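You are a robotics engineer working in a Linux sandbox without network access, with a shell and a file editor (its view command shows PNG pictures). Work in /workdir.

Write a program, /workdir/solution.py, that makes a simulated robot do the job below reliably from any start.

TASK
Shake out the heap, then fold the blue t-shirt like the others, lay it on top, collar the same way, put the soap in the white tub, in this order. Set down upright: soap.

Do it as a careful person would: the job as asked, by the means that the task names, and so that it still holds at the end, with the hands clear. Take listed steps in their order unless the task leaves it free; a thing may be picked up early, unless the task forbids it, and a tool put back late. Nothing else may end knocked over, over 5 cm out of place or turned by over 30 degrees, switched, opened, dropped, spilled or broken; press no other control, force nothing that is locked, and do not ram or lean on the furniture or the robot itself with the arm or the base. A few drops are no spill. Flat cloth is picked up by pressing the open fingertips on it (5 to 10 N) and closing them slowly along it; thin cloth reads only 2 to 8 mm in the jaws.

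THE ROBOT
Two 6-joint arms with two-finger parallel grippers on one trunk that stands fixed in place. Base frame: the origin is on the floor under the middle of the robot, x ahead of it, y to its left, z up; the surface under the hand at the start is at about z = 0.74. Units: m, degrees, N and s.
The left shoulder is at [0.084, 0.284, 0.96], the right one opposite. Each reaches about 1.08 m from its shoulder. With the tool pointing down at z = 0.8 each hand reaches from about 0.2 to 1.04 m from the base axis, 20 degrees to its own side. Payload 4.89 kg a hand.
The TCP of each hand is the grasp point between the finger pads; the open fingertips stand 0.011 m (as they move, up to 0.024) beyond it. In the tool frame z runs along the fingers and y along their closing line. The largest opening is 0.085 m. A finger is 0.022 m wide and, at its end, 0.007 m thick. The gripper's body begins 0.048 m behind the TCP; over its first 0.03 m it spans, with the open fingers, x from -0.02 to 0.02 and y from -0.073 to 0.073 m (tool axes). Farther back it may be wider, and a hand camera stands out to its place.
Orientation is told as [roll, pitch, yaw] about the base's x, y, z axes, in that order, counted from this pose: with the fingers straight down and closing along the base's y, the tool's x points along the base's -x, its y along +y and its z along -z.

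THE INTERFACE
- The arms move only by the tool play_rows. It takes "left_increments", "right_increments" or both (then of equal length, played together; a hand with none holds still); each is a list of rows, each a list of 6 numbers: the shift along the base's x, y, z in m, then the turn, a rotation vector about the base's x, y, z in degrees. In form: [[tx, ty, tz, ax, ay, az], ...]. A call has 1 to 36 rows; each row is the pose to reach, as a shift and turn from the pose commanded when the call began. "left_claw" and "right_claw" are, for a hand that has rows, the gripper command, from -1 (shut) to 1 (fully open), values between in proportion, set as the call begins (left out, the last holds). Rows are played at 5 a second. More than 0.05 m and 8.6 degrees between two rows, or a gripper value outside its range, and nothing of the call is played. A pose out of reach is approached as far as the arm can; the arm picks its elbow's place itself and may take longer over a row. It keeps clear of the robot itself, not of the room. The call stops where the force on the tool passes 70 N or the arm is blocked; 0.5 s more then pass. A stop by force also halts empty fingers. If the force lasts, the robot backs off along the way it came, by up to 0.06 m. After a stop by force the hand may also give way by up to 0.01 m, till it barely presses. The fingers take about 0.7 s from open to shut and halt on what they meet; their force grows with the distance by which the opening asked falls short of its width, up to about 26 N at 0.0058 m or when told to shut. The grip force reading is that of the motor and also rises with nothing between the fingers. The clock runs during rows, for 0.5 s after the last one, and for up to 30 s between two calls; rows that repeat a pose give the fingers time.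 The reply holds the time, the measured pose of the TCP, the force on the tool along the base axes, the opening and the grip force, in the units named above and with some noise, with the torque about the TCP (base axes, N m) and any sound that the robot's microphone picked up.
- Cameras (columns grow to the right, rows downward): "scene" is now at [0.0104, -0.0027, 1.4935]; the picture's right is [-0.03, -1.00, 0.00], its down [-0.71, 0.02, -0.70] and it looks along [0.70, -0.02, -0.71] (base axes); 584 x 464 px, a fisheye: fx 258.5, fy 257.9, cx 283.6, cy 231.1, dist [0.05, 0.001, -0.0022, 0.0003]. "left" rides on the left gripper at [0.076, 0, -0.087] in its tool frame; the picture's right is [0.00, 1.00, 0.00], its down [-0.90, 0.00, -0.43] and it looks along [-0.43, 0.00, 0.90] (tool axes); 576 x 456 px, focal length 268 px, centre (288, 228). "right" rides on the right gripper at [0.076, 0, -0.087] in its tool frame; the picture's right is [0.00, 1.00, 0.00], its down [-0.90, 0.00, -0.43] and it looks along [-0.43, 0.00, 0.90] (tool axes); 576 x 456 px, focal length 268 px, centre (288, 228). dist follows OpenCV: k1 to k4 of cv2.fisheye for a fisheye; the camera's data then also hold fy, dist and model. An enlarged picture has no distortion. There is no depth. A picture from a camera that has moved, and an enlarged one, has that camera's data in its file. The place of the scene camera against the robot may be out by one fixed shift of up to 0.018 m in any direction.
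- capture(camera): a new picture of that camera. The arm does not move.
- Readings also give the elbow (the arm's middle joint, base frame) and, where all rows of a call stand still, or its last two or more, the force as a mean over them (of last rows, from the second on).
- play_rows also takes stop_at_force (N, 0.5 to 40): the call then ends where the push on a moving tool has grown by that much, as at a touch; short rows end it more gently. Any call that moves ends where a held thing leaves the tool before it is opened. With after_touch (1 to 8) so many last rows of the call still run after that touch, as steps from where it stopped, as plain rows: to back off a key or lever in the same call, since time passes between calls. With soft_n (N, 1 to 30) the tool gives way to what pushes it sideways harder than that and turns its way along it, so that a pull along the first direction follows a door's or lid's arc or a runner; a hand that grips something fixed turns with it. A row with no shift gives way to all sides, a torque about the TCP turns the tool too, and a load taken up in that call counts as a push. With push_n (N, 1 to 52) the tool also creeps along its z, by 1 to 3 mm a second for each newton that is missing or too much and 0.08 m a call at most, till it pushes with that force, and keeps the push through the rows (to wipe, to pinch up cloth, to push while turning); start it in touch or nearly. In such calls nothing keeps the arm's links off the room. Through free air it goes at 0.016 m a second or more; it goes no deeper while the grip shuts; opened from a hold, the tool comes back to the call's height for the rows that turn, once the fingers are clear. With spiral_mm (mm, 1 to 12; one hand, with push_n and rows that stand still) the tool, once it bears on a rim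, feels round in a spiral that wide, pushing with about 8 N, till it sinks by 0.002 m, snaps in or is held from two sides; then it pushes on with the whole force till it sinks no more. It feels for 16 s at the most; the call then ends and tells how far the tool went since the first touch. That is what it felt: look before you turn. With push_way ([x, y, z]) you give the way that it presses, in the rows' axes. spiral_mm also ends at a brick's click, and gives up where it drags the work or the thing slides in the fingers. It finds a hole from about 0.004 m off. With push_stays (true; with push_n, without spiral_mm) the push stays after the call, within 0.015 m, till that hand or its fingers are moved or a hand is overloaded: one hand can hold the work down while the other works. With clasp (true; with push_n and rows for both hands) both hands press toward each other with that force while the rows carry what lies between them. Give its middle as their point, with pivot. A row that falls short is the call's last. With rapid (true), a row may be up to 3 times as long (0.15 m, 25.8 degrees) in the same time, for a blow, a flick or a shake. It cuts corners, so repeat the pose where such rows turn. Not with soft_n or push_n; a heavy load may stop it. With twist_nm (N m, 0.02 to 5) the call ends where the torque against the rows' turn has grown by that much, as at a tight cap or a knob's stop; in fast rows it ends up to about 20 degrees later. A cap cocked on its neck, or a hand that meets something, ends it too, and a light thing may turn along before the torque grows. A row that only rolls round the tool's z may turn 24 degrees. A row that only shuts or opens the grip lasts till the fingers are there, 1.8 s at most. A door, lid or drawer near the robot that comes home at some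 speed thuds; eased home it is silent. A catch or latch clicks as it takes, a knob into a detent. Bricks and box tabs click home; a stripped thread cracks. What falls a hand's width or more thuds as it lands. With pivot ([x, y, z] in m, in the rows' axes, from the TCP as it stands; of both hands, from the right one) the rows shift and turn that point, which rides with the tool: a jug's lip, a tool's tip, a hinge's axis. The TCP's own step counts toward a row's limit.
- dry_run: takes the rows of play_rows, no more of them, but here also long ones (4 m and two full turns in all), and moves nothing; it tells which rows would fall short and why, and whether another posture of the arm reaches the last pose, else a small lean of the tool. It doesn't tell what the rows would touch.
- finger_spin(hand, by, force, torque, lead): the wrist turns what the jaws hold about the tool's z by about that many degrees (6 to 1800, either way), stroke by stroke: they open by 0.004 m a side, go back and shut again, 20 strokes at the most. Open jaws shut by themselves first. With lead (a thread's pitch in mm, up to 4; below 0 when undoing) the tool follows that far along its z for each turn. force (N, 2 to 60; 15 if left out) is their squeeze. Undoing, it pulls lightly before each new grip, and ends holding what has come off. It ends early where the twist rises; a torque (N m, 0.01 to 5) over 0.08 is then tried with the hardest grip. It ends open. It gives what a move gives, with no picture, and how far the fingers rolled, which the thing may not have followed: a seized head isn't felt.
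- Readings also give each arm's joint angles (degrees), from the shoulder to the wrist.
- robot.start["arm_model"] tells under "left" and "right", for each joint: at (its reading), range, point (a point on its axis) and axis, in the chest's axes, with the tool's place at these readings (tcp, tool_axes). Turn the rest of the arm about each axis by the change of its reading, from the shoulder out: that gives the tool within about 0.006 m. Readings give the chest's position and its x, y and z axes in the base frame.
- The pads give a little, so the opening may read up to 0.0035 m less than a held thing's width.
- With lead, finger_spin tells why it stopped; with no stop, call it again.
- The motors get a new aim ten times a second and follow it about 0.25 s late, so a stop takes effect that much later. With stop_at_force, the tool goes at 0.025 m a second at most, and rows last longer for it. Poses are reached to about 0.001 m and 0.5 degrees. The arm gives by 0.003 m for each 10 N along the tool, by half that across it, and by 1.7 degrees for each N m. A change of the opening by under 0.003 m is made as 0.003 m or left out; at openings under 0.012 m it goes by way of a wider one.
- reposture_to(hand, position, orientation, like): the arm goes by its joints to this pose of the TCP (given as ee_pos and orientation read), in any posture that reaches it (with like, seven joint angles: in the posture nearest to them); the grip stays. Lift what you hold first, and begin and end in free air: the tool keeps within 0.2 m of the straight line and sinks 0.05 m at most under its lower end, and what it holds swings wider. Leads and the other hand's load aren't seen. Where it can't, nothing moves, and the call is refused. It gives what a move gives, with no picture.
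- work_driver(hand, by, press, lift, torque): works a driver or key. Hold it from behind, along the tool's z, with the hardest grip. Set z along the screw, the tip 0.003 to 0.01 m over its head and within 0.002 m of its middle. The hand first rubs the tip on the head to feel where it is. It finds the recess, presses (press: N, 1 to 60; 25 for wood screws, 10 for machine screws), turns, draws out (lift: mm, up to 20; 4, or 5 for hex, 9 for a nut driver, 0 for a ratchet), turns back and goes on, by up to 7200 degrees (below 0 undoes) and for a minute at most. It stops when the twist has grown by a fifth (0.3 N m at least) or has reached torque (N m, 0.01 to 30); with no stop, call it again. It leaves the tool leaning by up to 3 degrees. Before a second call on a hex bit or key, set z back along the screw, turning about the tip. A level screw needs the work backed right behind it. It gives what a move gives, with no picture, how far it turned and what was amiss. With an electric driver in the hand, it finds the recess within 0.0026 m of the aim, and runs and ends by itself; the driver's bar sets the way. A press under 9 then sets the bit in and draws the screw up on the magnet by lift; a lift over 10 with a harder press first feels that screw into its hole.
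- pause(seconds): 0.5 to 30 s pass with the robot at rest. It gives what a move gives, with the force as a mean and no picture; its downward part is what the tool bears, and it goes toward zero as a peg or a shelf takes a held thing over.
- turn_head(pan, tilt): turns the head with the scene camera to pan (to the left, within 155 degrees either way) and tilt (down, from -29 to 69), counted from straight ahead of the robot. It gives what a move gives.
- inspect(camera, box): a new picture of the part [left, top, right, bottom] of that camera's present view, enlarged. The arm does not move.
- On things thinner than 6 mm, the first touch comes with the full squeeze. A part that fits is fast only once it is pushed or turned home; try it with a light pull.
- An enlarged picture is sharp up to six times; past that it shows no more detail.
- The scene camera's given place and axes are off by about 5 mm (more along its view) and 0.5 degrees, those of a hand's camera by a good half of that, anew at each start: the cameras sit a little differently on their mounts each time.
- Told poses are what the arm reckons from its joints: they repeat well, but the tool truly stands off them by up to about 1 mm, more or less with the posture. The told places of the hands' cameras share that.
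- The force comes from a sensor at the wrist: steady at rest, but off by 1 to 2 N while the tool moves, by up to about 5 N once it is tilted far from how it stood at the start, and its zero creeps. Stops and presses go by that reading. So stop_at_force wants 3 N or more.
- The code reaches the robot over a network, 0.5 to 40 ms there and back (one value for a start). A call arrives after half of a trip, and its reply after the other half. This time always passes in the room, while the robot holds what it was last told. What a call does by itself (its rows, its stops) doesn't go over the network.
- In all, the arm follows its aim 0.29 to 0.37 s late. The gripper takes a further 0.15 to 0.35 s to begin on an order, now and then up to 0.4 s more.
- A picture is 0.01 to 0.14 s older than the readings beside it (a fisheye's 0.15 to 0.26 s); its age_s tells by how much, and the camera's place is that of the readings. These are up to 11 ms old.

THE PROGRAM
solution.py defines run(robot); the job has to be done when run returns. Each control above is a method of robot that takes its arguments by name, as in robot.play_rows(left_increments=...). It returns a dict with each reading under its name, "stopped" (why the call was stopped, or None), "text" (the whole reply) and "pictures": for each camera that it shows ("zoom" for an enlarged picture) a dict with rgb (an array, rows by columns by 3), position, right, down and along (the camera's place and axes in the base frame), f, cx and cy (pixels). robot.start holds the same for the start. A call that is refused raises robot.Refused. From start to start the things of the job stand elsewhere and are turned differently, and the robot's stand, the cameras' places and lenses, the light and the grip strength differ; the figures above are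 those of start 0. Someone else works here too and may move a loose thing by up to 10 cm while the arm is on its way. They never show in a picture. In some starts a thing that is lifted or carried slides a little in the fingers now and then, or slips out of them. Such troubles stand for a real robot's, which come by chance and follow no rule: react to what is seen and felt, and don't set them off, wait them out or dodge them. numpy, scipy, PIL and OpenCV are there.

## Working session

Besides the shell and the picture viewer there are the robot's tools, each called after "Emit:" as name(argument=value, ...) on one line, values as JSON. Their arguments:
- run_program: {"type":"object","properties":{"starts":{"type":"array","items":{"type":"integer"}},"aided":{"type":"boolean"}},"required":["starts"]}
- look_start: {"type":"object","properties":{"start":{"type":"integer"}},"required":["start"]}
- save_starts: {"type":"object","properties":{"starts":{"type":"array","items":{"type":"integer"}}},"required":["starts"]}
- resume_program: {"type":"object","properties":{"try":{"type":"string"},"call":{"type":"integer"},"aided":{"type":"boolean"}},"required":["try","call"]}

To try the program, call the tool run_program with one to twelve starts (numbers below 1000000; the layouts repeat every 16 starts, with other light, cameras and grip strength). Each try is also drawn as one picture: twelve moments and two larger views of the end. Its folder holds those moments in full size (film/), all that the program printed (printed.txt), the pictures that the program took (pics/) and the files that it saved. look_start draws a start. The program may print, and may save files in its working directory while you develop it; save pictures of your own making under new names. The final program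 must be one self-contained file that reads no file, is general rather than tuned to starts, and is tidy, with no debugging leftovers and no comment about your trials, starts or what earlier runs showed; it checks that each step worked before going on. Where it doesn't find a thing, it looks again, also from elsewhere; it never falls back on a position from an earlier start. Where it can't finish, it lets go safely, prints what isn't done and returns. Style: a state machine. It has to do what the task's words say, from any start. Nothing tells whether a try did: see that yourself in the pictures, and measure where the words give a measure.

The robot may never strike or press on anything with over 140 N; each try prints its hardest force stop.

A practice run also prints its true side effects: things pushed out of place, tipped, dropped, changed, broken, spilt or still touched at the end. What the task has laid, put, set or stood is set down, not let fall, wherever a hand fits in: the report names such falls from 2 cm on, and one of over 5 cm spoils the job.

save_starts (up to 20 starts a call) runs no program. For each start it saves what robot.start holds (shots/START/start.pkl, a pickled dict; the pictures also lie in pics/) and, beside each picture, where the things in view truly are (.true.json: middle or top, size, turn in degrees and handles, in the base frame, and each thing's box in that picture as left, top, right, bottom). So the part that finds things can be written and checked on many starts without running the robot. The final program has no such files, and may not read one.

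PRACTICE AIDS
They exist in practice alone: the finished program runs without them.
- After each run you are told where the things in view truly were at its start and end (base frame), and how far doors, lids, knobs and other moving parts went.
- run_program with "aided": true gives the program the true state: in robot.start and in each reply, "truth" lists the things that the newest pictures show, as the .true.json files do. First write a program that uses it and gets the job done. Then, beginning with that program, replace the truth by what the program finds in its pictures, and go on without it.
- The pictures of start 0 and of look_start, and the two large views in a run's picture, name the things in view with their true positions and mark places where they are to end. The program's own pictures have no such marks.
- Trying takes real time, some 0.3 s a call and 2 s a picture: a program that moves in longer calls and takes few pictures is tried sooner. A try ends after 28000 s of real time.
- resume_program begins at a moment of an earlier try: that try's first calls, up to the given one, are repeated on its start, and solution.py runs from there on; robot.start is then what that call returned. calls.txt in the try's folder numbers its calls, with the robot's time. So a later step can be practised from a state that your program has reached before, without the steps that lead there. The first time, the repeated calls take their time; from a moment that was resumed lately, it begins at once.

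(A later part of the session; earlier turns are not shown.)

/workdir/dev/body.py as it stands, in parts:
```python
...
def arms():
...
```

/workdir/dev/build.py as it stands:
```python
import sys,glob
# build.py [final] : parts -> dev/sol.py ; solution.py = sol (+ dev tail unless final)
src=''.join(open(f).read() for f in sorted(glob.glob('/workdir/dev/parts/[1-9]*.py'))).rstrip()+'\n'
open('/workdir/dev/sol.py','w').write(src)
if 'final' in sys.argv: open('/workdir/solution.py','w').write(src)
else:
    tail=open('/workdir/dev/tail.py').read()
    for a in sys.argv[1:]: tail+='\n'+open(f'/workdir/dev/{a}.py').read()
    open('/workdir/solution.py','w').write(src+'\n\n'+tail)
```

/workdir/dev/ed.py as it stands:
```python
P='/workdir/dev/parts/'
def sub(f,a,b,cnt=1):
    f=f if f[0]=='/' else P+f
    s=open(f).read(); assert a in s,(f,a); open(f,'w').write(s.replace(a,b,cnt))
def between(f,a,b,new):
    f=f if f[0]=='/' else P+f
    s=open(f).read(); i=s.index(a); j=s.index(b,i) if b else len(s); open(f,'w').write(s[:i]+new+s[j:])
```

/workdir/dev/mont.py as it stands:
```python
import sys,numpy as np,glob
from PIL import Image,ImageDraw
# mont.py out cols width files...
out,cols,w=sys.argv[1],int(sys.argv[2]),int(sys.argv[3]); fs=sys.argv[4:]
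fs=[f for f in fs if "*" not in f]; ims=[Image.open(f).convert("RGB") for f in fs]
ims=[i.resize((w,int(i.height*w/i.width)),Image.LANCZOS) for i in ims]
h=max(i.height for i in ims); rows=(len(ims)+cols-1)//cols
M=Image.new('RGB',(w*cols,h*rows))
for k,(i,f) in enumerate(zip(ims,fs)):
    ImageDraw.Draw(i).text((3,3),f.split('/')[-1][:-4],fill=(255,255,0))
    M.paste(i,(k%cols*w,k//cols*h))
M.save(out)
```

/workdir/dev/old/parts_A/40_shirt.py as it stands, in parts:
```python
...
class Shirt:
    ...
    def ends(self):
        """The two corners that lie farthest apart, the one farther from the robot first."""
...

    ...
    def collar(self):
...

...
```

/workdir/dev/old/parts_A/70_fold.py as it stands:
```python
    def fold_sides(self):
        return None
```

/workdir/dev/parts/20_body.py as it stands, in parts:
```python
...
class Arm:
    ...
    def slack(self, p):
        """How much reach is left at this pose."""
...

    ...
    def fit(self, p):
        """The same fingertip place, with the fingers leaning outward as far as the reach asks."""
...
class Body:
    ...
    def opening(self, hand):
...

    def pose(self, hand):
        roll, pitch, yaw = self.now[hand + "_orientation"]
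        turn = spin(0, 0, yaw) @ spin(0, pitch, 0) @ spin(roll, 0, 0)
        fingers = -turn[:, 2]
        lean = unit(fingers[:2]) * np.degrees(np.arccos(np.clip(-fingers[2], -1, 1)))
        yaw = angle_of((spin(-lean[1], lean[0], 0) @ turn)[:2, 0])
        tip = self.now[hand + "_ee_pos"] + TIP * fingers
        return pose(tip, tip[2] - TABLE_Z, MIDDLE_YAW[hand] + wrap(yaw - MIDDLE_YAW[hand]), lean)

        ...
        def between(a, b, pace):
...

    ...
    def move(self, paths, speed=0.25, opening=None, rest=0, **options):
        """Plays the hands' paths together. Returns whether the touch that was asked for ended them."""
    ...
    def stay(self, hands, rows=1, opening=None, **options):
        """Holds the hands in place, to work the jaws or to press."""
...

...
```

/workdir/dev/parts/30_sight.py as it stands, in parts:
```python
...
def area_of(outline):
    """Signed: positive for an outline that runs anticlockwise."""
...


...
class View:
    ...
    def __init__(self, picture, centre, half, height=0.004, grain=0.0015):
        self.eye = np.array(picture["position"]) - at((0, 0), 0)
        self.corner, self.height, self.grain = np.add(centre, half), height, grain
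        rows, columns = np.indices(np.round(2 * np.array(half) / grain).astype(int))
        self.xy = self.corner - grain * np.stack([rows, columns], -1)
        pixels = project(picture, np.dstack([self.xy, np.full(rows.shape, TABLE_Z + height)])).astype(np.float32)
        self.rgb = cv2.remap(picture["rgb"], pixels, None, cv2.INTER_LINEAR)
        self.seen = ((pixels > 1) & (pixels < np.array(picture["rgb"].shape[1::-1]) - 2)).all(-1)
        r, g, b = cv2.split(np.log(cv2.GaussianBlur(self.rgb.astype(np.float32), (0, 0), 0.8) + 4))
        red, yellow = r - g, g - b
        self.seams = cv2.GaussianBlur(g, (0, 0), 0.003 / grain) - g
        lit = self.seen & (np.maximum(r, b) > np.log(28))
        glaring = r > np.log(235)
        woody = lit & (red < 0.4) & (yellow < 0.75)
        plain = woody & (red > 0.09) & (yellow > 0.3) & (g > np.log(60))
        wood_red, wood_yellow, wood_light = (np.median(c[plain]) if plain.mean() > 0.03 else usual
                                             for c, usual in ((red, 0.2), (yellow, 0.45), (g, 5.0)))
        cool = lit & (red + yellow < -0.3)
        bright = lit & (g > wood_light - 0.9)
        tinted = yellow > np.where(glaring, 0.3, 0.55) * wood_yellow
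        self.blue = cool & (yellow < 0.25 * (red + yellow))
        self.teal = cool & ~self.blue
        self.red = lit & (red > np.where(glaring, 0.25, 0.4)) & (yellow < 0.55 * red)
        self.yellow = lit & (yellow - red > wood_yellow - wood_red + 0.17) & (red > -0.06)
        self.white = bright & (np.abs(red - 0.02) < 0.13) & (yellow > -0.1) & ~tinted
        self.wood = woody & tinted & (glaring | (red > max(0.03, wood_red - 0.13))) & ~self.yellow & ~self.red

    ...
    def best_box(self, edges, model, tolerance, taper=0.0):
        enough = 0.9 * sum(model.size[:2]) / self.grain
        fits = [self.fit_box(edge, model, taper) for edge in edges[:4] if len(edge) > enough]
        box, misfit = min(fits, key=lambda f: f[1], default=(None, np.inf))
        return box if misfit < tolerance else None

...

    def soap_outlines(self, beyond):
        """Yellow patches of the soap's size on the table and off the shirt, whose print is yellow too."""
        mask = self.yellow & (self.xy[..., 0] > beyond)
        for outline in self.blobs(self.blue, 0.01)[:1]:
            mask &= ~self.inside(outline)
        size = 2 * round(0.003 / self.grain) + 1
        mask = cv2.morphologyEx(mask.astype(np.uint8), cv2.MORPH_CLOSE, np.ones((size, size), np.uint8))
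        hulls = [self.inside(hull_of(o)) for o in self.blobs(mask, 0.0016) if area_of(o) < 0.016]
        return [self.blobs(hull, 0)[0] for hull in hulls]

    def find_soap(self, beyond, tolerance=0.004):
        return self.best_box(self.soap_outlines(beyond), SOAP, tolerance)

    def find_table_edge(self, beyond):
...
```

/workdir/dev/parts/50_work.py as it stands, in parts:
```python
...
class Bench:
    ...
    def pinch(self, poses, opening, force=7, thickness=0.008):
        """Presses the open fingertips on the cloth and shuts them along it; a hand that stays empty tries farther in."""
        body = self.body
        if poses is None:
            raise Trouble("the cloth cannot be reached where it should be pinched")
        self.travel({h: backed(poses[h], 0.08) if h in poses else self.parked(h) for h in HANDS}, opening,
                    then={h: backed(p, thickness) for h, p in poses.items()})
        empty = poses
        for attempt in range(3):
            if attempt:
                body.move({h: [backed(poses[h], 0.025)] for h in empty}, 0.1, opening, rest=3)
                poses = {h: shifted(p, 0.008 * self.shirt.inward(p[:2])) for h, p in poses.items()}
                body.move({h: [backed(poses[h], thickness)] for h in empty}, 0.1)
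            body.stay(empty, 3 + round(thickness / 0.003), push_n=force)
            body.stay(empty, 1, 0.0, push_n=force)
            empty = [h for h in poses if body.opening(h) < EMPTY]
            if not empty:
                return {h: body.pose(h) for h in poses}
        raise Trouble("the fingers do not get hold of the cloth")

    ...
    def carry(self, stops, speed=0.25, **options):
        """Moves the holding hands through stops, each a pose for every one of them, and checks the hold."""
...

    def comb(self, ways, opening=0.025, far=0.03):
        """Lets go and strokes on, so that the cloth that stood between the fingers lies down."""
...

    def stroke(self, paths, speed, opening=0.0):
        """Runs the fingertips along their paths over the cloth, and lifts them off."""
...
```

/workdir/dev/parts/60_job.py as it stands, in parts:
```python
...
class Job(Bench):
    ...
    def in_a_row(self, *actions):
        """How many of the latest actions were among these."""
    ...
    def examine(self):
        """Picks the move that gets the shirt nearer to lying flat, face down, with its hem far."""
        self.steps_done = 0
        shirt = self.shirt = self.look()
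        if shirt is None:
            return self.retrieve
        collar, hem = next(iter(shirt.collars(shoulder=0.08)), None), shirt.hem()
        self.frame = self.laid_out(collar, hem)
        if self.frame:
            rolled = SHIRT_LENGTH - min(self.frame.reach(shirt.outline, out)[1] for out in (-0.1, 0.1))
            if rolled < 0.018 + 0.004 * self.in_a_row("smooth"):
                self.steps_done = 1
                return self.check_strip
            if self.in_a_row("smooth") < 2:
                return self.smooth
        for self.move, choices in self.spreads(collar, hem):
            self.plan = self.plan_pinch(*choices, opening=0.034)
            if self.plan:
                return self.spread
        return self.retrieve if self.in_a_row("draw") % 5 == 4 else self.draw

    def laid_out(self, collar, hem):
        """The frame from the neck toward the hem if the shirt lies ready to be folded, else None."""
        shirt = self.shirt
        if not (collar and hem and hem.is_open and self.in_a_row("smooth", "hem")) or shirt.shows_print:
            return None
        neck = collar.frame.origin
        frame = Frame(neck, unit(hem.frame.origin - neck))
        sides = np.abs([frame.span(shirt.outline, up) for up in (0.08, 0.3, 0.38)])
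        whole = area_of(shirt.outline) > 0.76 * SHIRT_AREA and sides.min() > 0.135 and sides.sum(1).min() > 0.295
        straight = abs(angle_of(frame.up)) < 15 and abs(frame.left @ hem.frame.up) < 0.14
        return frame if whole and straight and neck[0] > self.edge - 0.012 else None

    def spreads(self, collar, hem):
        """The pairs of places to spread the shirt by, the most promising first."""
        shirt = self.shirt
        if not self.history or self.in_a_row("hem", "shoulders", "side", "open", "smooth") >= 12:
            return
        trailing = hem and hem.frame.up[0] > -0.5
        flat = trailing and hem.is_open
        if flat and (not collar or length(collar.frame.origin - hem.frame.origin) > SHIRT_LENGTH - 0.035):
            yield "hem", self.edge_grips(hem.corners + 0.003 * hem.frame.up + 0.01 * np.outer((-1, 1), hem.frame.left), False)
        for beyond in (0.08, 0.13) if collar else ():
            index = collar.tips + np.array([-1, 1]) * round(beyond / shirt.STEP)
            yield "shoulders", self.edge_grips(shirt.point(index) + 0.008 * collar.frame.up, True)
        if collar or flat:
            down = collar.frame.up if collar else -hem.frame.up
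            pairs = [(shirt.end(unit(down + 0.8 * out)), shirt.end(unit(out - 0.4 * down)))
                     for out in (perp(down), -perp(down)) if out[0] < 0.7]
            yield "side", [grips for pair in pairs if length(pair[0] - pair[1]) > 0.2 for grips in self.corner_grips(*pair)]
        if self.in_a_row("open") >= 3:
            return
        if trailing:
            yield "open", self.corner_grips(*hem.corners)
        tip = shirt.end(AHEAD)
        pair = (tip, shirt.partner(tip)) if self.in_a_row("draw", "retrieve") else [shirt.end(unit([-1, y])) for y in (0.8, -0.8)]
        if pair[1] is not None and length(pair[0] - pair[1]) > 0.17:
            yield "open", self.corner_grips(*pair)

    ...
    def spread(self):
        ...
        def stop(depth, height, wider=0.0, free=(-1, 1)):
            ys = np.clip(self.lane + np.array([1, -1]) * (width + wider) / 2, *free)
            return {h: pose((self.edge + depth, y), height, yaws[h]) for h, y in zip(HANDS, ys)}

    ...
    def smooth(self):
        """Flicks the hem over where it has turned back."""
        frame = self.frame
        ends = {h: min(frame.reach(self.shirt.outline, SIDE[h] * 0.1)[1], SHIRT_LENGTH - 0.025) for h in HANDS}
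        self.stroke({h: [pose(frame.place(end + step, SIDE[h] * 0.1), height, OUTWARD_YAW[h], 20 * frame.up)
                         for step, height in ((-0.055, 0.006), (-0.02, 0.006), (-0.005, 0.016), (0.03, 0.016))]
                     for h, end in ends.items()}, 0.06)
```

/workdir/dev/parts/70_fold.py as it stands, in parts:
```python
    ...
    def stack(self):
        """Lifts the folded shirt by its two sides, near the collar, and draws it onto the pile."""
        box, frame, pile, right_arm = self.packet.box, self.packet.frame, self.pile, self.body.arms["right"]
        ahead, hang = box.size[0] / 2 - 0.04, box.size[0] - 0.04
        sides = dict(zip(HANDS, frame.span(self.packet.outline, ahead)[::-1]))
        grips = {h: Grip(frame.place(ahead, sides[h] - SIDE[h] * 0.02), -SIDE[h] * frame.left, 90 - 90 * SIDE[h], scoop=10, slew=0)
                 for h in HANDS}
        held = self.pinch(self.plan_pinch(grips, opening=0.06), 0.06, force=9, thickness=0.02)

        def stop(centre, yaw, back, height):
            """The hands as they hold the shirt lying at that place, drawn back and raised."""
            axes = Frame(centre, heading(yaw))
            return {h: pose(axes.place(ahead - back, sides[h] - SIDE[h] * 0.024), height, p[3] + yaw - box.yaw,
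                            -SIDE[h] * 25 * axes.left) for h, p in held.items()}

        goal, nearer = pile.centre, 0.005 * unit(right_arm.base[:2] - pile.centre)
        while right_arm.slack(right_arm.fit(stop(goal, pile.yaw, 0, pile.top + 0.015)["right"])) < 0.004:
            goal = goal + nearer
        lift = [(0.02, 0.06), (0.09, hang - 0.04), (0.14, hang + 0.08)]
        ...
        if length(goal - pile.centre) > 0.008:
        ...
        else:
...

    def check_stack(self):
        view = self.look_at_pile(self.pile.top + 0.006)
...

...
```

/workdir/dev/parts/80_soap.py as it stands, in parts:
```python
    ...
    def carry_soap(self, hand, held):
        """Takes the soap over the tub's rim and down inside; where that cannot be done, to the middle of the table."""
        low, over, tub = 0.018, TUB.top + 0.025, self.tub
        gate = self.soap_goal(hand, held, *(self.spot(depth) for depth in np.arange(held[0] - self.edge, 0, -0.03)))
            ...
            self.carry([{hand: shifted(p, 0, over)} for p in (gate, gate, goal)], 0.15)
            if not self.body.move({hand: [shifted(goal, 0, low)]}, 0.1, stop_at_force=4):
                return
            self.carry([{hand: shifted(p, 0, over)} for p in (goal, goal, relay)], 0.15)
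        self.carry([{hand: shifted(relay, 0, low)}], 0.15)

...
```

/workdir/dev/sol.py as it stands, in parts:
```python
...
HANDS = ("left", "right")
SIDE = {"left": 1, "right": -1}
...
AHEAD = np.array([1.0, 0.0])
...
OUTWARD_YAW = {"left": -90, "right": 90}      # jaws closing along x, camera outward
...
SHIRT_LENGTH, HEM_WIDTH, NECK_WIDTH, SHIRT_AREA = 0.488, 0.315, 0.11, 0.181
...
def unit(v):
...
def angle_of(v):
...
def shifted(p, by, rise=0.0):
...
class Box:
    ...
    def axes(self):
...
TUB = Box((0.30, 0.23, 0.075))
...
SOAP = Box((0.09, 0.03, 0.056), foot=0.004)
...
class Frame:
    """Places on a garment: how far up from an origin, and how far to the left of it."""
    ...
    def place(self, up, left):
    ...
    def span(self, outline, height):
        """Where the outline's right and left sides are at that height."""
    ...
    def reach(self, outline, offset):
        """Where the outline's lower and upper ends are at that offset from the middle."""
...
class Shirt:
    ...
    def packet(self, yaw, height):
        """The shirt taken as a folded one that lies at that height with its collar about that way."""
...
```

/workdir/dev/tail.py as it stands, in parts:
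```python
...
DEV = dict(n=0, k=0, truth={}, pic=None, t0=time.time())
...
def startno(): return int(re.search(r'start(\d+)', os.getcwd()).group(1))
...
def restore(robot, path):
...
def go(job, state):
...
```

View /workdir/dev/v/a.png

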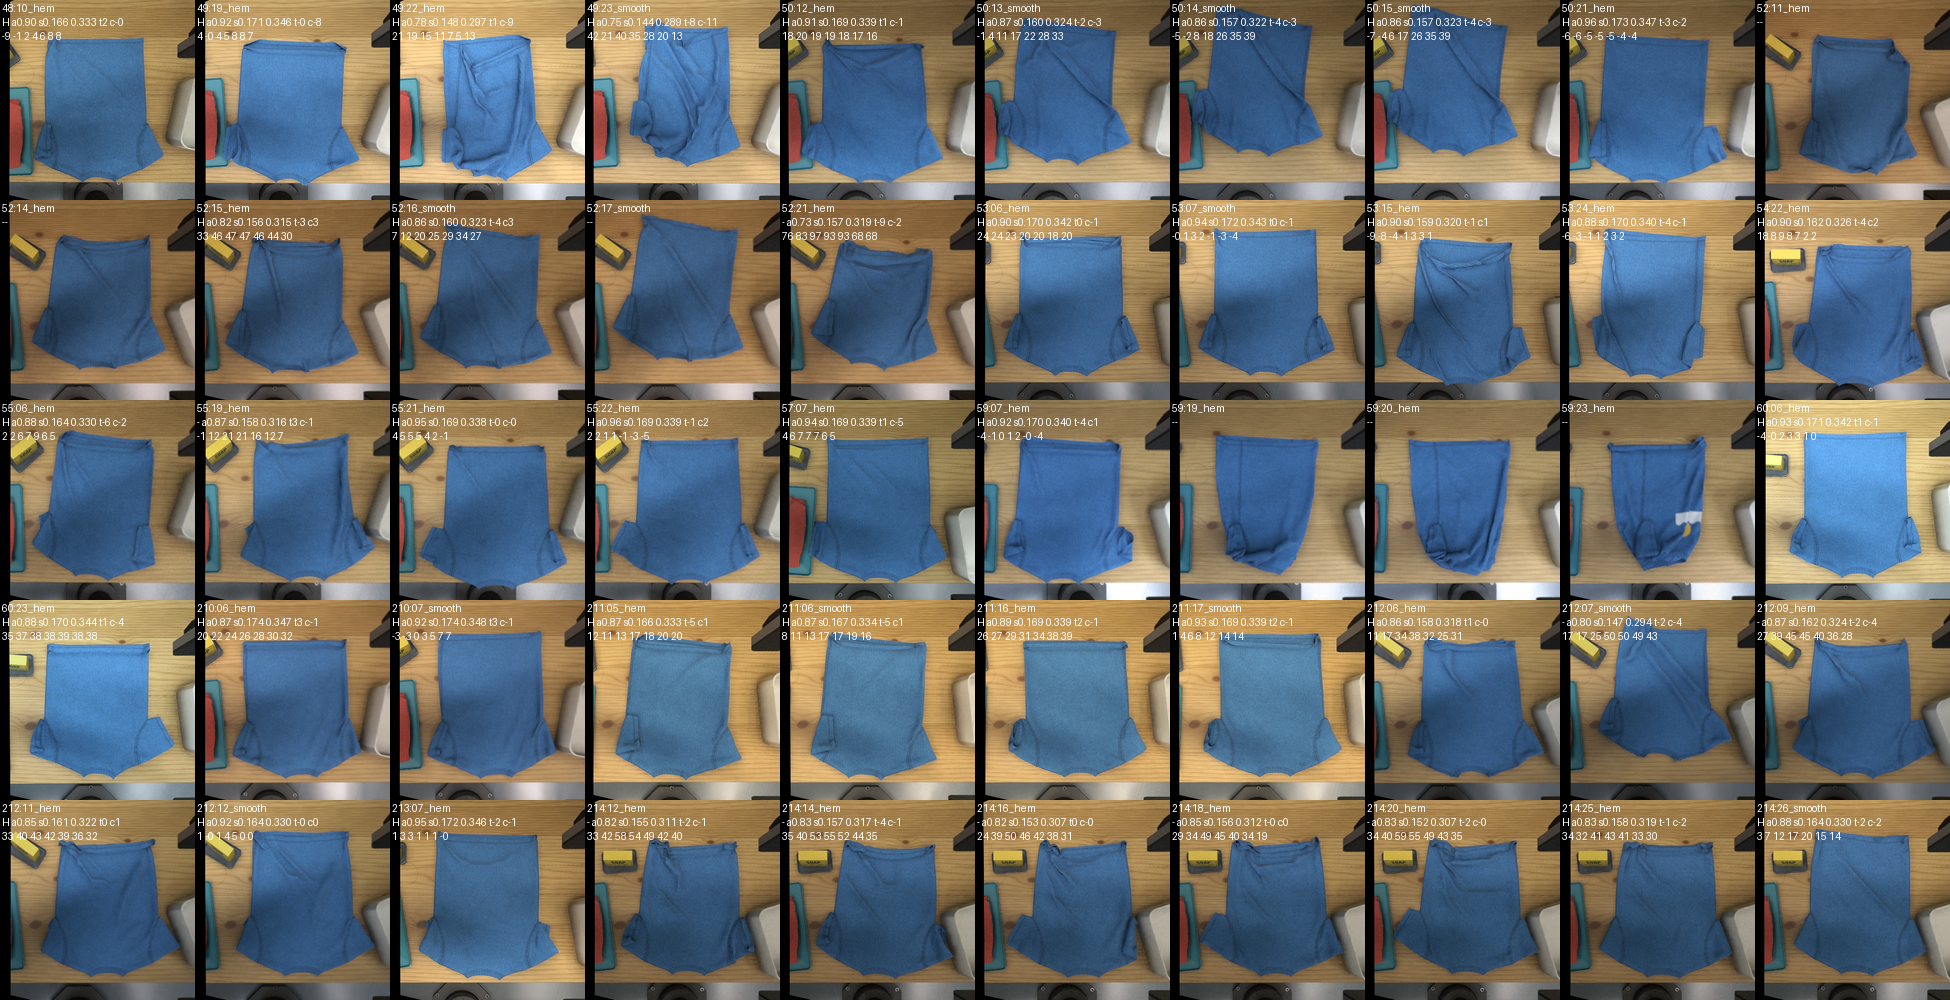

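View /workdir/dev/v/b.png

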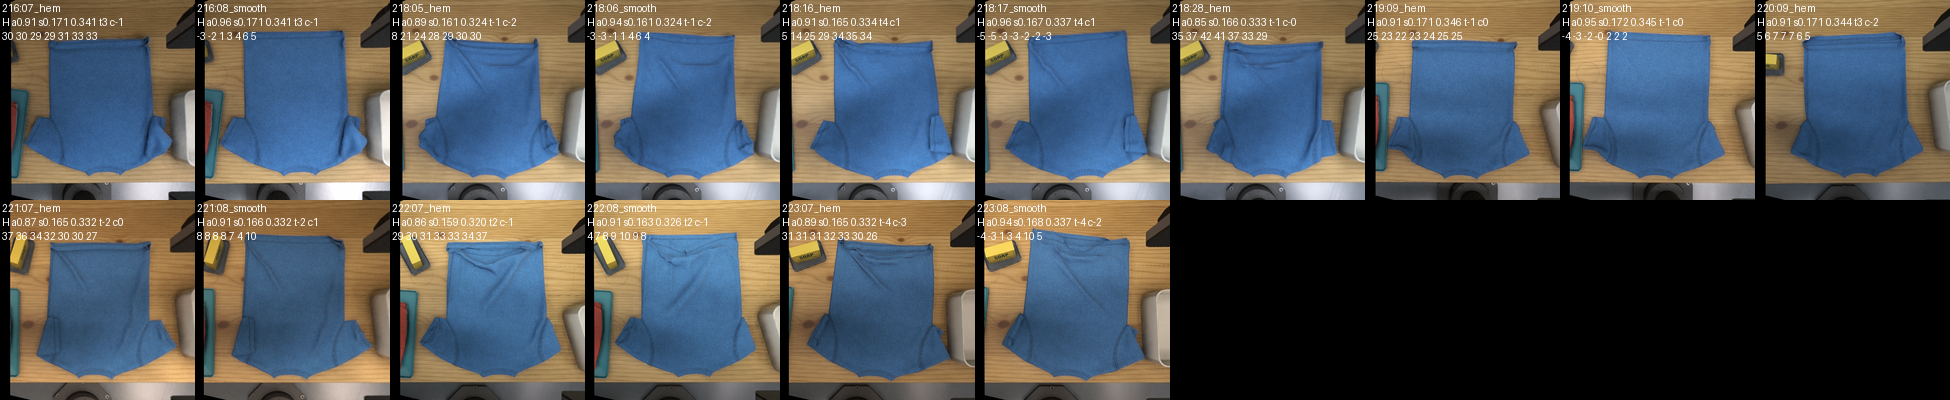

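```bash
cd /workdir/dev; cp -r parts parts_036; cat > e1.py <<'E'
from ed import *
# hem check
between('60_job.py','        self.frame = self.laid_out(collar, hem)','        for self.move, choices in','''        self.frame = self.laid_out(collar)
        if self.frame:
            rolled = SHIRT_LENGTH - np.array([self.frame.reach(shirt.outline, out)[1] for out in (-0.1, 0.1)])
            if hem and rolled.max() < 0.018 + 0.004 * self.in_a_row("smooth") and np.ptp(rolled) < 0.02:
                self.steps_done = 1
                return self.check_strip
            if rolled.max() < 0.06 and self.in_a_row("smooth") < 2:
                return self.smooth
''')
between('60_job.py','    def laid_out(','    def spreads(','''    def laid_out(self, collar):
        """The frame from the neck toward the hem if the shirt lies open and face down with its hem far, else None."""
        shirt = self.shirt
        if not (collar and self.in_a_row("smooth", "hem")) or shirt.shows_print:
            return None
        neck = collar.frame.origin
        frame = Frame(neck, unit([0.36, np.mean(Frame(neck, AHEAD).span(shirt.outline, 0.36))]))
        sides = np.abs([frame.span(shirt.outline, up) for up in (0.08, 0.3, 0.38)])
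        whole = area_of(shirt.outline) > 0.8 * SHIRT_AREA and sides.min() > 0.14 and sides.sum(1).min() > 0.3
        straight = abs(angle_of(frame.up)) < 15 and abs(frame.left @ collar.frame.up) < 0.2
        return frame if whole and straight and neck[0] > self.edge - 0.012 else None

''')
sub('60_job.py','''            ys = np.clip(self.lane + np.array([1, -1]) * (width + wider) / 2, *free)
''','''            ys = self.lane + np.array([1, -1]) * (width + wider) / 2
            ys = np.clip(ys + np.clip((np.clip(ys, *free) - ys).sum(), -0.04, 0.04), *free)
''')
between('60_job.py','        self.stroke({h: [pose(frame.place(end + step',None,'''        self.stroke({h: [pose(frame.place(up, SIDE[h] * 0.1), height, OUTWARD_YAW[h], 20 * frame.up)
                         for up, height in ((2 * end - SHIRT_LENGTH - 0.03, 0.006), (end - 0.02, 0.006),
                                            (end - 0.005, 0.016), (SHIRT_LENGTH + 0.005, 0.016))]
                     for h, end in ends.items()}, 0.06)

''')
# press
sub('50_work.py','''            body.stay(empty, 3 + round(thickness / 0.003), push_n=force)
''','''            for rows in (3 + round(thickness / 0.003), 5, 5):
                body.stay(empty, rows, push_n=force)
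                if all(body.pose(h)[2] < poses[h][2] + 0.002 or body.push(h) > force - 1 for h in empty):
                    break
''')
sub('20_body.py','''    def pose(self, hand):
''','''    def push(self, hand):
        """How hard the hand bears down."""
        return self.now[hand + "_wrist_force"][2]

    def pose(self, hand):
''')
# soap colour
sub('30_sight.py','''        self.yellow = lit & (yellow - red > wood_yellow - wood_red + 0.17) & (red > -0.06)
''','''        self.yellowness = np.where(lit & (red > -0.06), yellow - red - wood_yellow + wood_red, 0)
        self.yellow = self.yellowness > 0.17
''')
sub('30_sight.py','def soap_outlines(self, beyond):','def soap_outlines(self, beyond, level=0.17):')
sub('30_sight.py','mask = self.yellow & (self.xy[..., 0] > beyond)','mask = (self.yellowness > level) & (self.xy[..., 0] > beyond)')
sub('30_sight.py','''        return self.best_box(self.soap_outlines(beyond), SOAP, tolerance)
''','''        outlines = [o for level in (0.11, 0.17, 0.26) for o in self.soap_outlines(beyond, level)[:2]]
        return self.best_box(outlines, SOAP, tolerance)
''')
sub('30_sight.py','edges[:4]','edges[:6]')
# stack
between('70_fold.py','        goal, nearer = pile.centre','    def check_stack','''        def in_reach(poses):
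            return right_arm.slack(right_arm.fit(poses["right"])) > 0.004

        goal, nearer = pile.centre, 0.005 * unit(right_arm.base[:2] - pile.centre)
        while not in_reach(stop(goal, pile.yaw, 0.075, pile.top + 0.075)):
            goal = goal + nearer
        lift = [(0.02, 0.06), (0.09, hang - 0.04), (0.14, hang + 0.08)]
        lay = [(hang + 0.03, hang + 0.035), (hang + 0.02, hang - 0.02), *np.linspace((0.09, 0.09), (0, 0.015), 7)]
        stops = [stop(goal, pile.yaw, back, pile.top + height) for back, height in lay]
        both = list(takewhile(in_reach, stops))
        self.carry([stop(box.centre, box.yaw, *step) for step in lift], 0.15)
        self.carry(both, [0.2] + [0.15] * (len(both) - 1))
        if len(both) < len(stops):
            body.stay(["right"], 1, 0.04)
            body.move({"right": [shifted(both[-1]["right"], -0.05 * pile.axes[1], 0.01)]}, 0.15)
            self.carry([{"left": poses["left"]} for poses in stops[len(both):]], 0.1)
        self.comb({h: SIDE[h] * pile.axes[1] for h in HANDS if body.opening(h) < 0.03}, 0.04)

''')
sub('70_fold.py','''        box, frame, pile, right_arm = self.packet.box, self.packet.frame, self.pile, self.body.arms["right"]
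''','''        body, box, frame, pile = self.body, self.packet.box, self.packet.frame, self.pile
        right_arm = body.arms["right"]
''')
# soap slide
sub('80_soap.py','''            if not self.body.move({hand: [shifted(goal, 0, low)]}, 0.1, stop_at_force=4):
                return
''','''            self.body.move({hand: [shifted(goal, 0, low)]}, 0.1, stop_at_force=4)
            if self.body.pose(hand)[2] < goal[2] + TUB.top / 2:
                return
''')
sub('80_soap.py','TUB.top + 0.025','TUB.top + 0.035')
E
python3 e1.py; cat x8.py; head -3 ../runs/035_start60/calls.txt; wc -l ../runs/035_start60/calls.txt;  sed -n '120,130p' ../runs/035_start60/calls.txt | cut -c1-150
```

```text
def main(robot):
    job = restore(robot, '/workdir/runs/031_start60/v08_fold_side.pkl'); job.history = ['hem', 'fold_side', 'fold_side']; job.MOST_ACTIONS = 9
    body = job.body
    job.travel({h: pose((0.5, SIDE[h] * 0.35), 0.25, OUTWARD_YAW[h]) for h in HANDS})
    for h, ys in (('left', (0.0, 0.1, 0.15, 0.2, 0.25, 0.3, 0.35, 0.4)), ('right', (0.2, 0.1, 0.0, -0.1, -0.15, -0.2))):
        for y in ys:
            o, t = tool(body.pose(h)); xs = np.arange(0.45, 0.19, -0.01)
            rows = [np.r_[p - o, spin_vector(r @ t.T)].tolist() for p, r in (tool(pose((x, y), 0.018, OUTWARD_YAW[h], (4, 0))) for x in xs)]
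            r = robot.dry_run(**{h + '_increments': rows}); print('DRY', h, y, r['text'][:260].replace('\n', ' | '))
    job.pile = replace(job.pile, size=(0.233, 0.2, 0.015))
    go(job, job.check_strip)
1 2.5 s play_rows
2 3.8 s turn_head
3 3.8 s capture
201 ../runs/035_start60/calls.txt
120 205.0 s capture
121 205.1 s inspect
122 208.7 s play_rows
123 210.8 s play_rows
124 216.6 s play_rows
125 219.1 s play_rows
126 219.2 s capture
127 219.2 s inspect
128 224.5 s play_rows
129 225.8 s play_rows
130 227.4 s play_rows
```

```bash
cd /workdir; sed -n '128,142p' runs/035_start60/calls.txt | tr '\n' ';'; echo; grep -n "" runs/036_start220/calls.txt | sed -n '138,150p' | tr '\n' ';'; echo; ls runs/036_start220/*.pkl | tail -3; cat > dev/x9.py <<'E'
def main(robot):
    job = restore(robot, {60: '/workdir/runs/035_start60/v02_fold_half.pkl', 220: '/workdir/runs/036_start220/v12_fold_half.pkl'}[startno()])
    job.history = ['hem', 'fold_side', 'fold_side', 'fold_half']; job.MOST_ACTIONS = 7
    job.check_soap = lambda: None
    DEV['watch'] = ('stack',)
    go(job, job.check_packet)
E
python3 dev/build.py x9
```

```text
128 224.5 s play_rows;129 225.8 s play_rows;130 227.4 s play_rows;131 229.7 s play_rows;132 229.7 s capture;133 229.8 s capture;134 229.9 s inspect;135 232.0 s play_rows;136 232.0 s capture;137 232.1 s inspect;138 235.3 s play_rows;139 238.0 s play_rows;140 243.8 s play_rows;141 246.9 s play_rows;142 252.5 s play_rows;
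138:138 275.0 s play_rows;139:139 276.5 s play_rows;140:140 278.6 s play_rows;141:141 278.6 s capture;142:142 278.7 s capture;143:143 278.7 s inspect;144:144 281.0 s play_rows;145:145 281.0 s capture;146:146 281.0 s inspect;147:147 284.2 s play_rows;148:148 286.9 s play_rows;149:149 289.8 s play_rows;150:150 293.0 s play_rows;
runs/036_start220/v11_fold_side.pkl
runs/036_start220/v12_fold_half.pkl
runs/036_start220/v13_pile.pkl
```

Emit:
resume_program(try="036_start220", call=140, aided=true)

```text
start 220: the program ran to its end; ended at 376 s after 49 calls; force stops 0; side effects: none; picture: runs/037_start220/film.png
truly, at the start (base frame, m): blue t-shirt middle [0.765, 0.13, 0.775], its own corners (two of the hem, then the upper outer ends) [[0.684, 0.135, 0.742], [0.76, 0.153, 0.741], [0.782, 0.032, 0.741], [0.704, 0.203, 0.743]], the middle of its top edge [0.856, 0.077, 0.741], 17% lying open; soap middle [0.901, 0.401, 0.772], turned 85.0 degrees; wash tub top [0.731, -0.302, 0.744], turned -83.0 degrees; white tub middle [0.731, -0.302, 0.777], turned -83.0 degrees; folded red t-shirt middle [0.672, 0.564, 0.775], turned -84.0 degrees
truly, at the end (base frame, m): blue t-shirt middle [0.863, 0.172, 0.75], its own corners (two of the hem, then the upper outer ends) [[0.949, -0.009, 0.743], [0.789, 0.033, 0.742], [0.822, 0.23, 0.742], [0.655, 0.153, 0.749]], the middle of its top edge [0.829, 0.271, 0.745], 49% lying open; soap middle [0.901, 0.401, 0.772], turned 85.0 degrees; wash tub top [0.731, -0.302, 0.744], turned -83.0 degrees
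```

```bash
cd /workdir; cut -c1-210 runs/037_start220/log.txt | head -40; python3 dev/mont.py dev/v/a.png 4 480 runs/037_start220/v0[1-6]*.png
```

```text
STATE check_packet  t279 real 1705 call 0
  #1 t280 l(0.698 0.185 0.460|-90 -0 0) F1,0,-0 o85.1 r(0.727 -0.286 0.419|90 -0 0) F0,0,0 o85.1
PIC v01_fold_half call 4 ([[0.722, 0.147, 0.75], [0.762, 0.049, 0.747], [0.679, 0.029, 0.752], [0.614, 0.185, 0.755]], [0.762, 0.103, 0.745], 0.27, 0.776)
  lane 0.115 hem None collar [] print True tub [ 0.727 -0.307] soap [0.903 0.405] open 0.27
PACKET size [0.227 0.214] model [0.235 0.212] out 0.007 fill 0.983 sun [0.141 0.009] offset [-0.064 -0.462] turn -0.7
  #5 t283 l(0.700 0.547 0.460|-90 0 0) F1,-1,-0 o85.1 r(0.728 -0.287 0.420|90 0 -0) F-0,1,0 o85.1
  pile [0.67  0.566] (array([0.669, 0.567]), array([0.234, 0.211, 0.015]), np.float64(5.4))
STATE stack  t283 real 1718 call 7
  #8 t286 l(0.715 0.193 0.020|5 1 -10) F-0,-0,-0 o60.5 r(0.729 0.015 0.020|185 -1 10) F-0,0,0 o60.5
  #9 t289 l(0.715 0.189 0.001|5 1 -10) F-1,1,7 o60.8 r(0.729 0.018 0.000|184 -1 9) F-3,-2,9 o61.1
  #10 t292 l(0.716 0.186 0.008|5 1 -11) F2,-9,11 o6.7 r(0.729 0.022 0.007|185 -1 11) F-1,9,12 o12.0
  #11 t295 l(0.574 0.176 0.260|5 2 -24) F-0,-3,-1 o6.1 r(0.588 0.008 0.258|185 -2 24) F-1,5,-0 o9.9
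  #12 t300 l(0.661 0.646 0.122|5 2 -25) F-0,-2,0 o6.1 r(0.676 0.482 0.123|186 21 59) F-2,3,1 o9.6
  #13 t301 r(0.677 0.481 0.124|186 21 59) F-2,0,2 o39.7
  #14 t303 r(0.680 0.434 0.133|185 10 41) F-1,2,2 o39.7
  #15 t304 l(0.735 0.653 0.061|5 3 -25) F-2,0,0 o6.1
PIC v02_held_stack call 17 ([[0.738, 0.621, 0.798], [0.741, 0.547, 0.791], [0.657, 0.501, 0.796], [0.631, 0.663, 0.802]], [0.76, 0.58, 0.801], 0.25, 0.835)
  #18 t306 l(0.735 0.653 0.061|5 3 -25) F-1,0,-1 o40.0
  #19 t308 l(0.730 0.702 0.121|5 3 -25) F-1,0,-1 o40.0
STATE check_stack  t308 real 2049 call 19
  #20 t311 l(0.700 0.547 0.460|-90 0 0) F0,0,-0 o85.1 r(0.727 -0.287 0.420|90 -0 0) F-0,0,-0 o84.8
PIC v03_pile call 22 ([[0.735, 0.618, 0.799], [0.741, 0.548, 0.791], [0.657, 0.501, 0.795], [0.629, 0.663, 0.802]], [0.753, 0.581, 0.788], 0.25, 0.833)
PIC v04_pileside call 24 ([[0.735, 0.618, 0.799], [0.741, 0.548, 0.791], [0.657, 0.501, 0.795], [0.629, 0.663, 0.802]], [0.753, 0.581, 0.788], 0.25, 0.833)
PACKET size [0.224 0.215] model [0.234 0.211] out 0.018 fill 0.968 sun [0.139 0.013] offset [-0.023  0.006] turn -4.3
The shirt does not lie neatly on the pile: sticking out
STATE retrieve  t311 real 2063 call 24
  #25 t314 l(0.480 0.700 0.400|-90 -0 0) F1,-1,0 o85.1 r(0.480 -0.700 0.400|90 -0 -0) F0,1,-1 o84.8
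  #28 t319 l(0.614 0.559 0.074|-90 0 -0) F0,-1,1 o60.5 r(0.727 -0.287 0.421|90 0 -0) F-0,0,-0 o60.0
  #29 t322 l(0.614 0.559 0.046|-90 0 -0) F1,0,3 o60.8
  #30 t324 l(0.615 0.559 0.045|-90 0 -0) F0,0,6 o60.8
  #31 t326 l(0.615 0.559 0.050|-90 0 -0) F1,0,7 o6.4
  #32 t330 l(0.657 0.114 0.577|-90 7 -4) F0,0,-1 o5.1
  #33 t333 l(0.658 0.115 0.580|-90 7 -3) F-1,1,-0 o5.1
  #34 t340 l(0.971 0.195 0.026|-90 6 -2) F1,0,1 o5.1
  #35 t341 l(0.971 0.195 0.025|-90 6 -2) F1,-0,1 o45.1
STATE examine  t341 real 2356 call 35
  #36 t344 l(0.699 0.185 0.460|-90 0 -0) F0,-0,0 o85.1 r(0.727 -0.287 0.420|90 0 -0) F-0,0,0 o84.8
PIC v05_retrieve call 39 ([[0.805, 0.121, 0.75], [0.862, 0.113, 0.742], [0.978, 0.124, 0.767], [0.813, 0.231, 0.762]], [0.894, 0.149, 0.753], 0.24, 0.822)
  lane 0.115 hem None collar [] print True tub [ 0.727 -0.307] soap [0.903 0.405] open 0.24
STATE spread open t344 real 2375 call 39
```

View /workdir/dev/v/a.png

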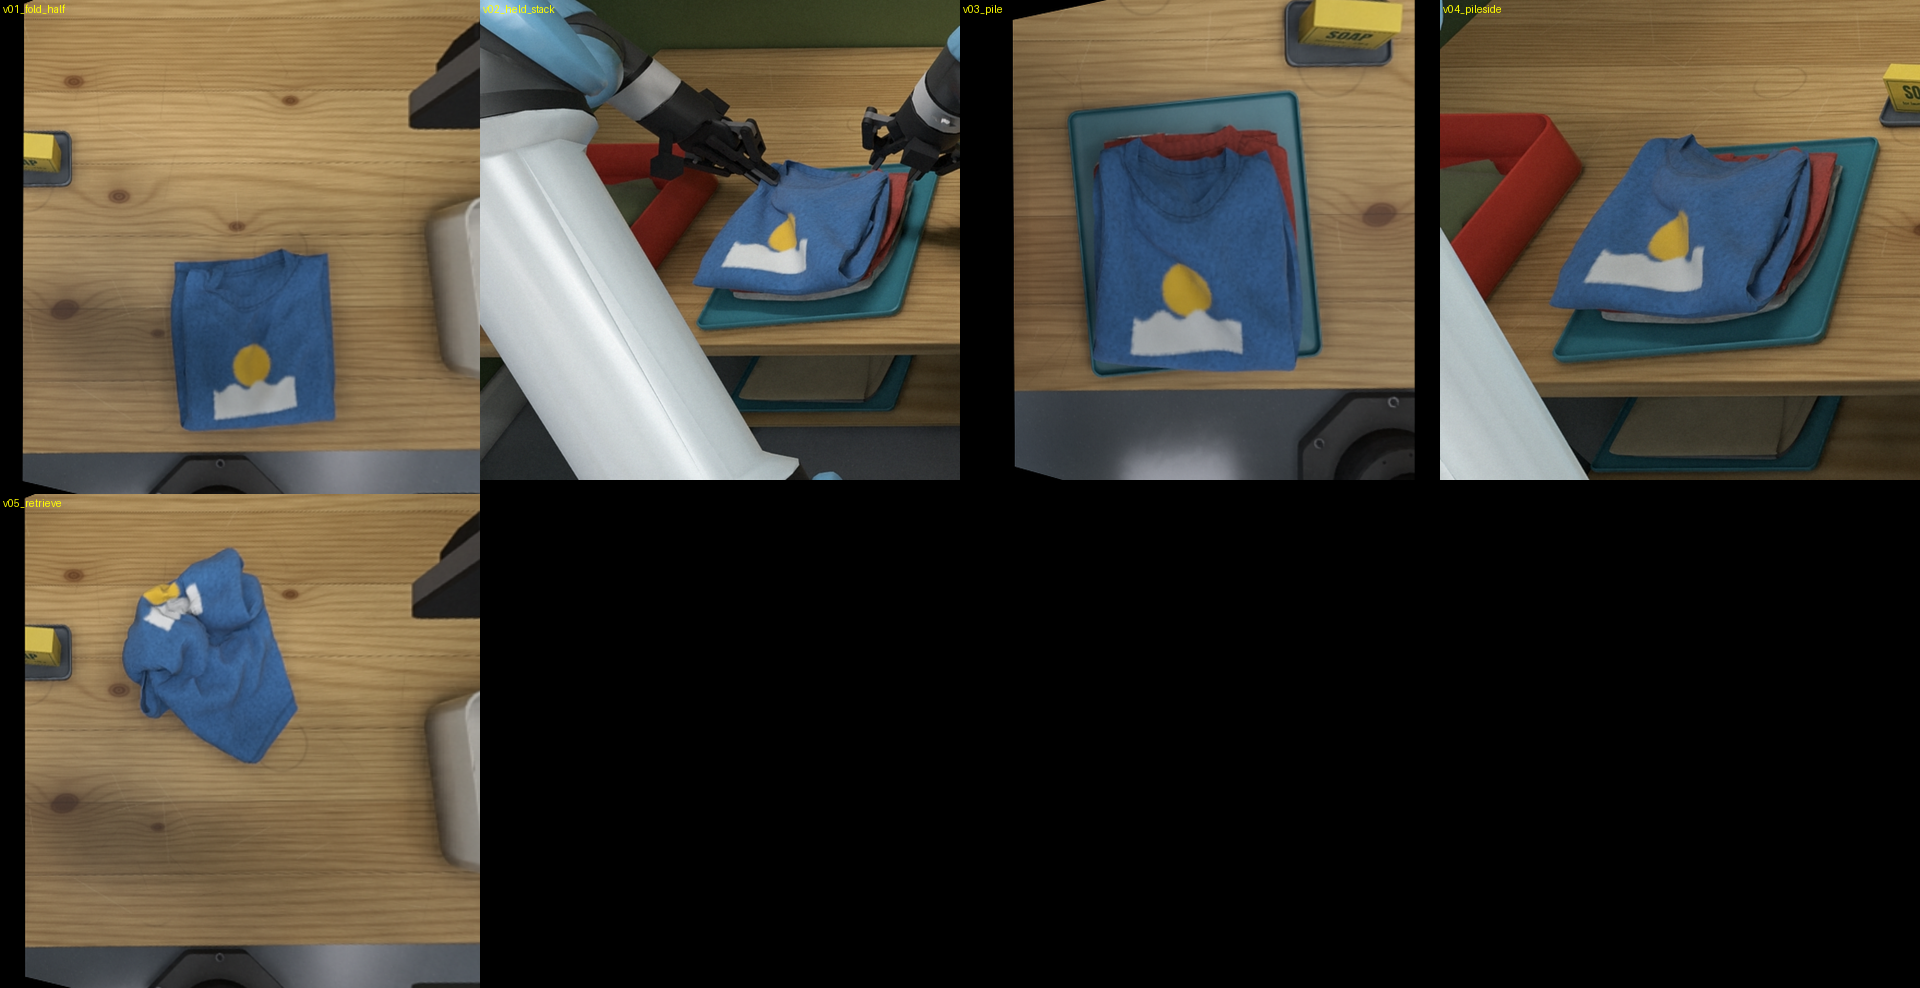

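```bash
cd /workdir/dev; cat > e2.py <<'E'
from ed import *
between('70_fold.py','        def in_reach(poses):','    def check_stack','''        def over_pile(back, height, short=(0, 0)):
            return stop(pile.centre + short, pile.yaw, back, pile.top + height)

        def in_reach(poses):
            return right_arm.slack(right_arm.fit(poses["right"])) > 0.004

        lift = [(0.02, 0.06), (0.09, hang - 0.04), (0.14, hang + 0.08)]
        lay = [(hang + 0.03, hang + 0.035), (hang + 0.02, hang - 0.02), (0.09, 0.09), (0.025, 0.035), (0.0, 0.015)]
        short = np.zeros(2)
        while not in_reach(over_pile(*lay[-2], short)):
            short += 0.004 * unit(right_arm.base[:2] - pile.centre)
        stops = [over_pile(*step, short) for step in lay]
        self.carry([stop(box.centre, box.yaw, *step) for step in lift], 0.15)
        self.carry(stops[:-1], [0.2, 0.15, 0.15, 0.15])
        if in_reach(stops[-1]):
            self.carry(stops[-1:], 0.15)
            self.comb({h: SIDE[h] * pile.axes[1] for h in HANDS}, 0.04)
        else:
            self.comb({"right": -pile.axes[1]}, 0.04)
            self.carry([{"left": over_pile(*step)["left"]} for step in ((0.0, 0.04), (0.0, 0.02))], 0.08)
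            self.comb({"left": pile.axes[1]}, 0.04)

''')
sub('70_fold.py','''        body, box, frame, pile = self.body, self.packet.box, self.packet.frame, self.pile
        right_arm = body.arms["right"]
''','''        box, frame, pile, right_arm = self.packet.box, self.packet.frame, self.pile, self.body.arms["right"]
''')
E
python3 e2.py; cat > x9.py <<'E'
def main(robot):
    job = restore(robot, {60: '/workdir/runs/035_start60/v02_fold_half.pkl', 220: '/workdir/runs/036_start220/v12_fold_half.pkl'}[startno()])
    job.history = ['hem', 'fold_side', 'fold_side', 'fold_half']; job.MOST_ACTIONS = 7
    job.check_soap = job.retrieve = None
    DEV['watch'] = ('stack',)
    go(job, job.check_packet)
E
python3 build.py x9
```

```text
(no output)
```

Emit:
resume_program(try="036_start220", call=140, aided=true)

```text
start 220: the program ran to its end; ended at 331 s after 38 calls; force stops 0; side effects: none; picture: runs/038_start220/film.png
truly, at the start (base frame, m): blue t-shirt middle [0.765, 0.13, 0.775], its own corners (two of the hem, then the upper outer ends) [[0.684, 0.135, 0.742], [0.76, 0.153, 0.741], [0.782, 0.032, 0.741], [0.704, 0.203, 0.743]], the middle of its top edge [0.856, 0.077, 0.741], 17% lying open; soap middle [0.901, 0.401, 0.772], turned 85.0 degrees; wash tub top [0.731, -0.302, 0.744], turned -83.0 degrees; white tub middle [0.731, -0.302, 0.777], turned -83.0 degrees; folded red t-shirt middle [0.672, 0.564, 0.775], turned -84.0 degrees
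truly, at the end (base frame, m): blue t-shirt middle [0.674, 0.568, 0.798], its own corners (two of the hem, then the upper outer ends) [[0.754, 0.616, 0.795], [0.781, 0.518, 0.792], [0.694, 0.497, 0.796], [0.65, 0.661, 0.803]], the middle of its top edge [0.782, 0.586, 0.796], 27% lying open; soap middle [0.901, 0.401, 0.772], turned 85.0 degrees; wash tub top [0.731, -0.302, 0.744], turned -83.0 degrees
```

```bash
cd /workdir; cut -c1-210 runs/038_start220/log.txt | sed -n 8,50p; python3 dev/mont.py dev/v/a.png 4 480 runs/038_start220/v0[2-9]*.png
```

```text
STATE stack  t283 real 15 call 7
  #8 t286 l(0.715 0.193 0.020|5 1 -10) F0,-0,0 o60.5 r(0.729 0.014 0.020|185 -1 10) F0,0,0 o60.5
  #9 t288 l(0.715 0.189 0.001|5 1 -10) F-1,1,8 o61.1 r(0.729 0.018 0.000|185 -1 9) F0,-2,10 o61.1
  #10 t292 l(0.716 0.186 0.008|5 1 -11) F1,-7,10 o6.1 r(0.729 0.022 0.007|185 -1 11) F-1,9,13 o12.5
  #11 t295 l(0.574 0.176 0.260|5 2 -24) F0,-3,-1 o5.6 r(0.588 0.008 0.258|185 -2 24) F-1,4,-0 o10.4
  #12 t300 l(0.691 0.621 0.079|5 2 -25) F-0,-2,-1 o5.1 r(0.706 0.456 0.081|186 22 59) F-3,4,1 o9.9
PIC v02_held_stack call 14 ([[0.699, 0.59, 0.804], [0.743, 0.475, 0.82], [0.661, 0.462, 0.796], [0.592, 0.622, 0.806]], [0.726, 0.544, 0.833], 0.25, 0.85)
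  #15 t302 r(0.707 0.455 0.081|186 22 59) F-2,1,2 o40.0
  #16 t304 r(0.712 0.406 0.141|186 22 59) F-2,1,1 o40.0
  #17 t306 l(0.735 0.653 0.065|6 3 -25) F-1,0,0 o5.1
PIC v03_held_stack call 19 ([[0.742, 0.621, 0.794], [0.764, 0.514, 0.79], [0.677, 0.494, 0.794], [0.636, 0.66, 0.803]], [0.772, 0.581, 0.8], 0.27, 0.825)
  #20 t307 l(0.735 0.653 0.065|6 2 -25) F-1,1,-0 o40.3
  #21 t309 l(0.730 0.703 0.125|6 2 -25) F-1,-0,-1 o40.3
STATE check_stack  t309 real 303 call 21
  #22 t312 l(0.699 0.546 0.460|-90 -0 -0) F-0,0,0 o84.8 r(0.727 -0.287 0.420|90 -0 -0) F-0,0,-0 o85.1
PIC v04_pile call 24 ([[0.742, 0.62, 0.795], [0.764, 0.514, 0.79], [0.677, 0.494, 0.794], [0.635, 0.66, 0.803]], [0.771, 0.579, 0.791], 0.28, 0.824)
PIC v05_pileside call 26 ([[0.742, 0.62, 0.795], [0.764, 0.514, 0.79], [0.677, 0.494, 0.794], [0.635, 0.66, 0.803]], [0.771, 0.579, 0.791], 0.28, 0.824)
PACKET size [0.233 0.222] model [0.234 0.211] out 0.010 fill 0.979 sun [0.145 0.013] offset [-0.011 -0.001] turn -4.2
STATE align  t312 real 311 call 26
  #27 t316 l(0.759 0.568 0.064|-89 -7 -0) F1,0,1 o54.7 r(0.727 -0.287 0.420|90 -0 -0) F-0,0,-0 o55.2
  #28 t318 l(0.756 0.568 0.042|-89 -7 -0) F1,-0,7 o55.2
  #29 t321 l(0.756 0.568 0.049|-89 -7 0) F0,1,8 o3.5
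  #30 t322 l(0.767 0.578 0.057|-89 -7 0) F-0,0,0 o3.5
  #31 t324 l(0.768 0.578 0.057|-89 -7 0) F0,1,0 o40.3
  #32 t325 l(0.807 0.578 0.117|-89 -7 0) F0,0,-0 o40.3
STATE check_stack  t325 real 418 call 32
  #33 t328 l(0.700 0.547 0.460|-90 0 0) F-0,-1,0 o84.8 r(0.727 -0.287 0.420|90 0 -0) F0,0,0 o85.1
PIC v06_pile call 35 ([[0.754, 0.616, 0.795], [0.781, 0.518, 0.792], [0.694, 0.497, 0.796], [0.65, 0.661, 0.803]], [0.782, 0.586, 0.796], 0.27, 0.824)
PIC v07_pileside call 37 ([[0.754, 0.616, 0.795], [0.781, 0.518, 0.792], [0.694, 0.497, 0.796], [0.65, 0.661, 0.803]], [0.782, 0.586, 0.796], 0.27, 0.824)
PACKET size [0.24 0.22] model [0.234 0.211] out 0.012 fill 0.962 sun [0.144 0.015] offset [0.009 0.   ] turn -3.1
  #38 t331 l(0.480 0.700 0.400|-90 0 -0) F0,-0,0 o84.8 r(0.480 -0.700 0.399|90 0 0) F0,1,0 o85.1
Not done: put the soap in the tub
END real 429
```

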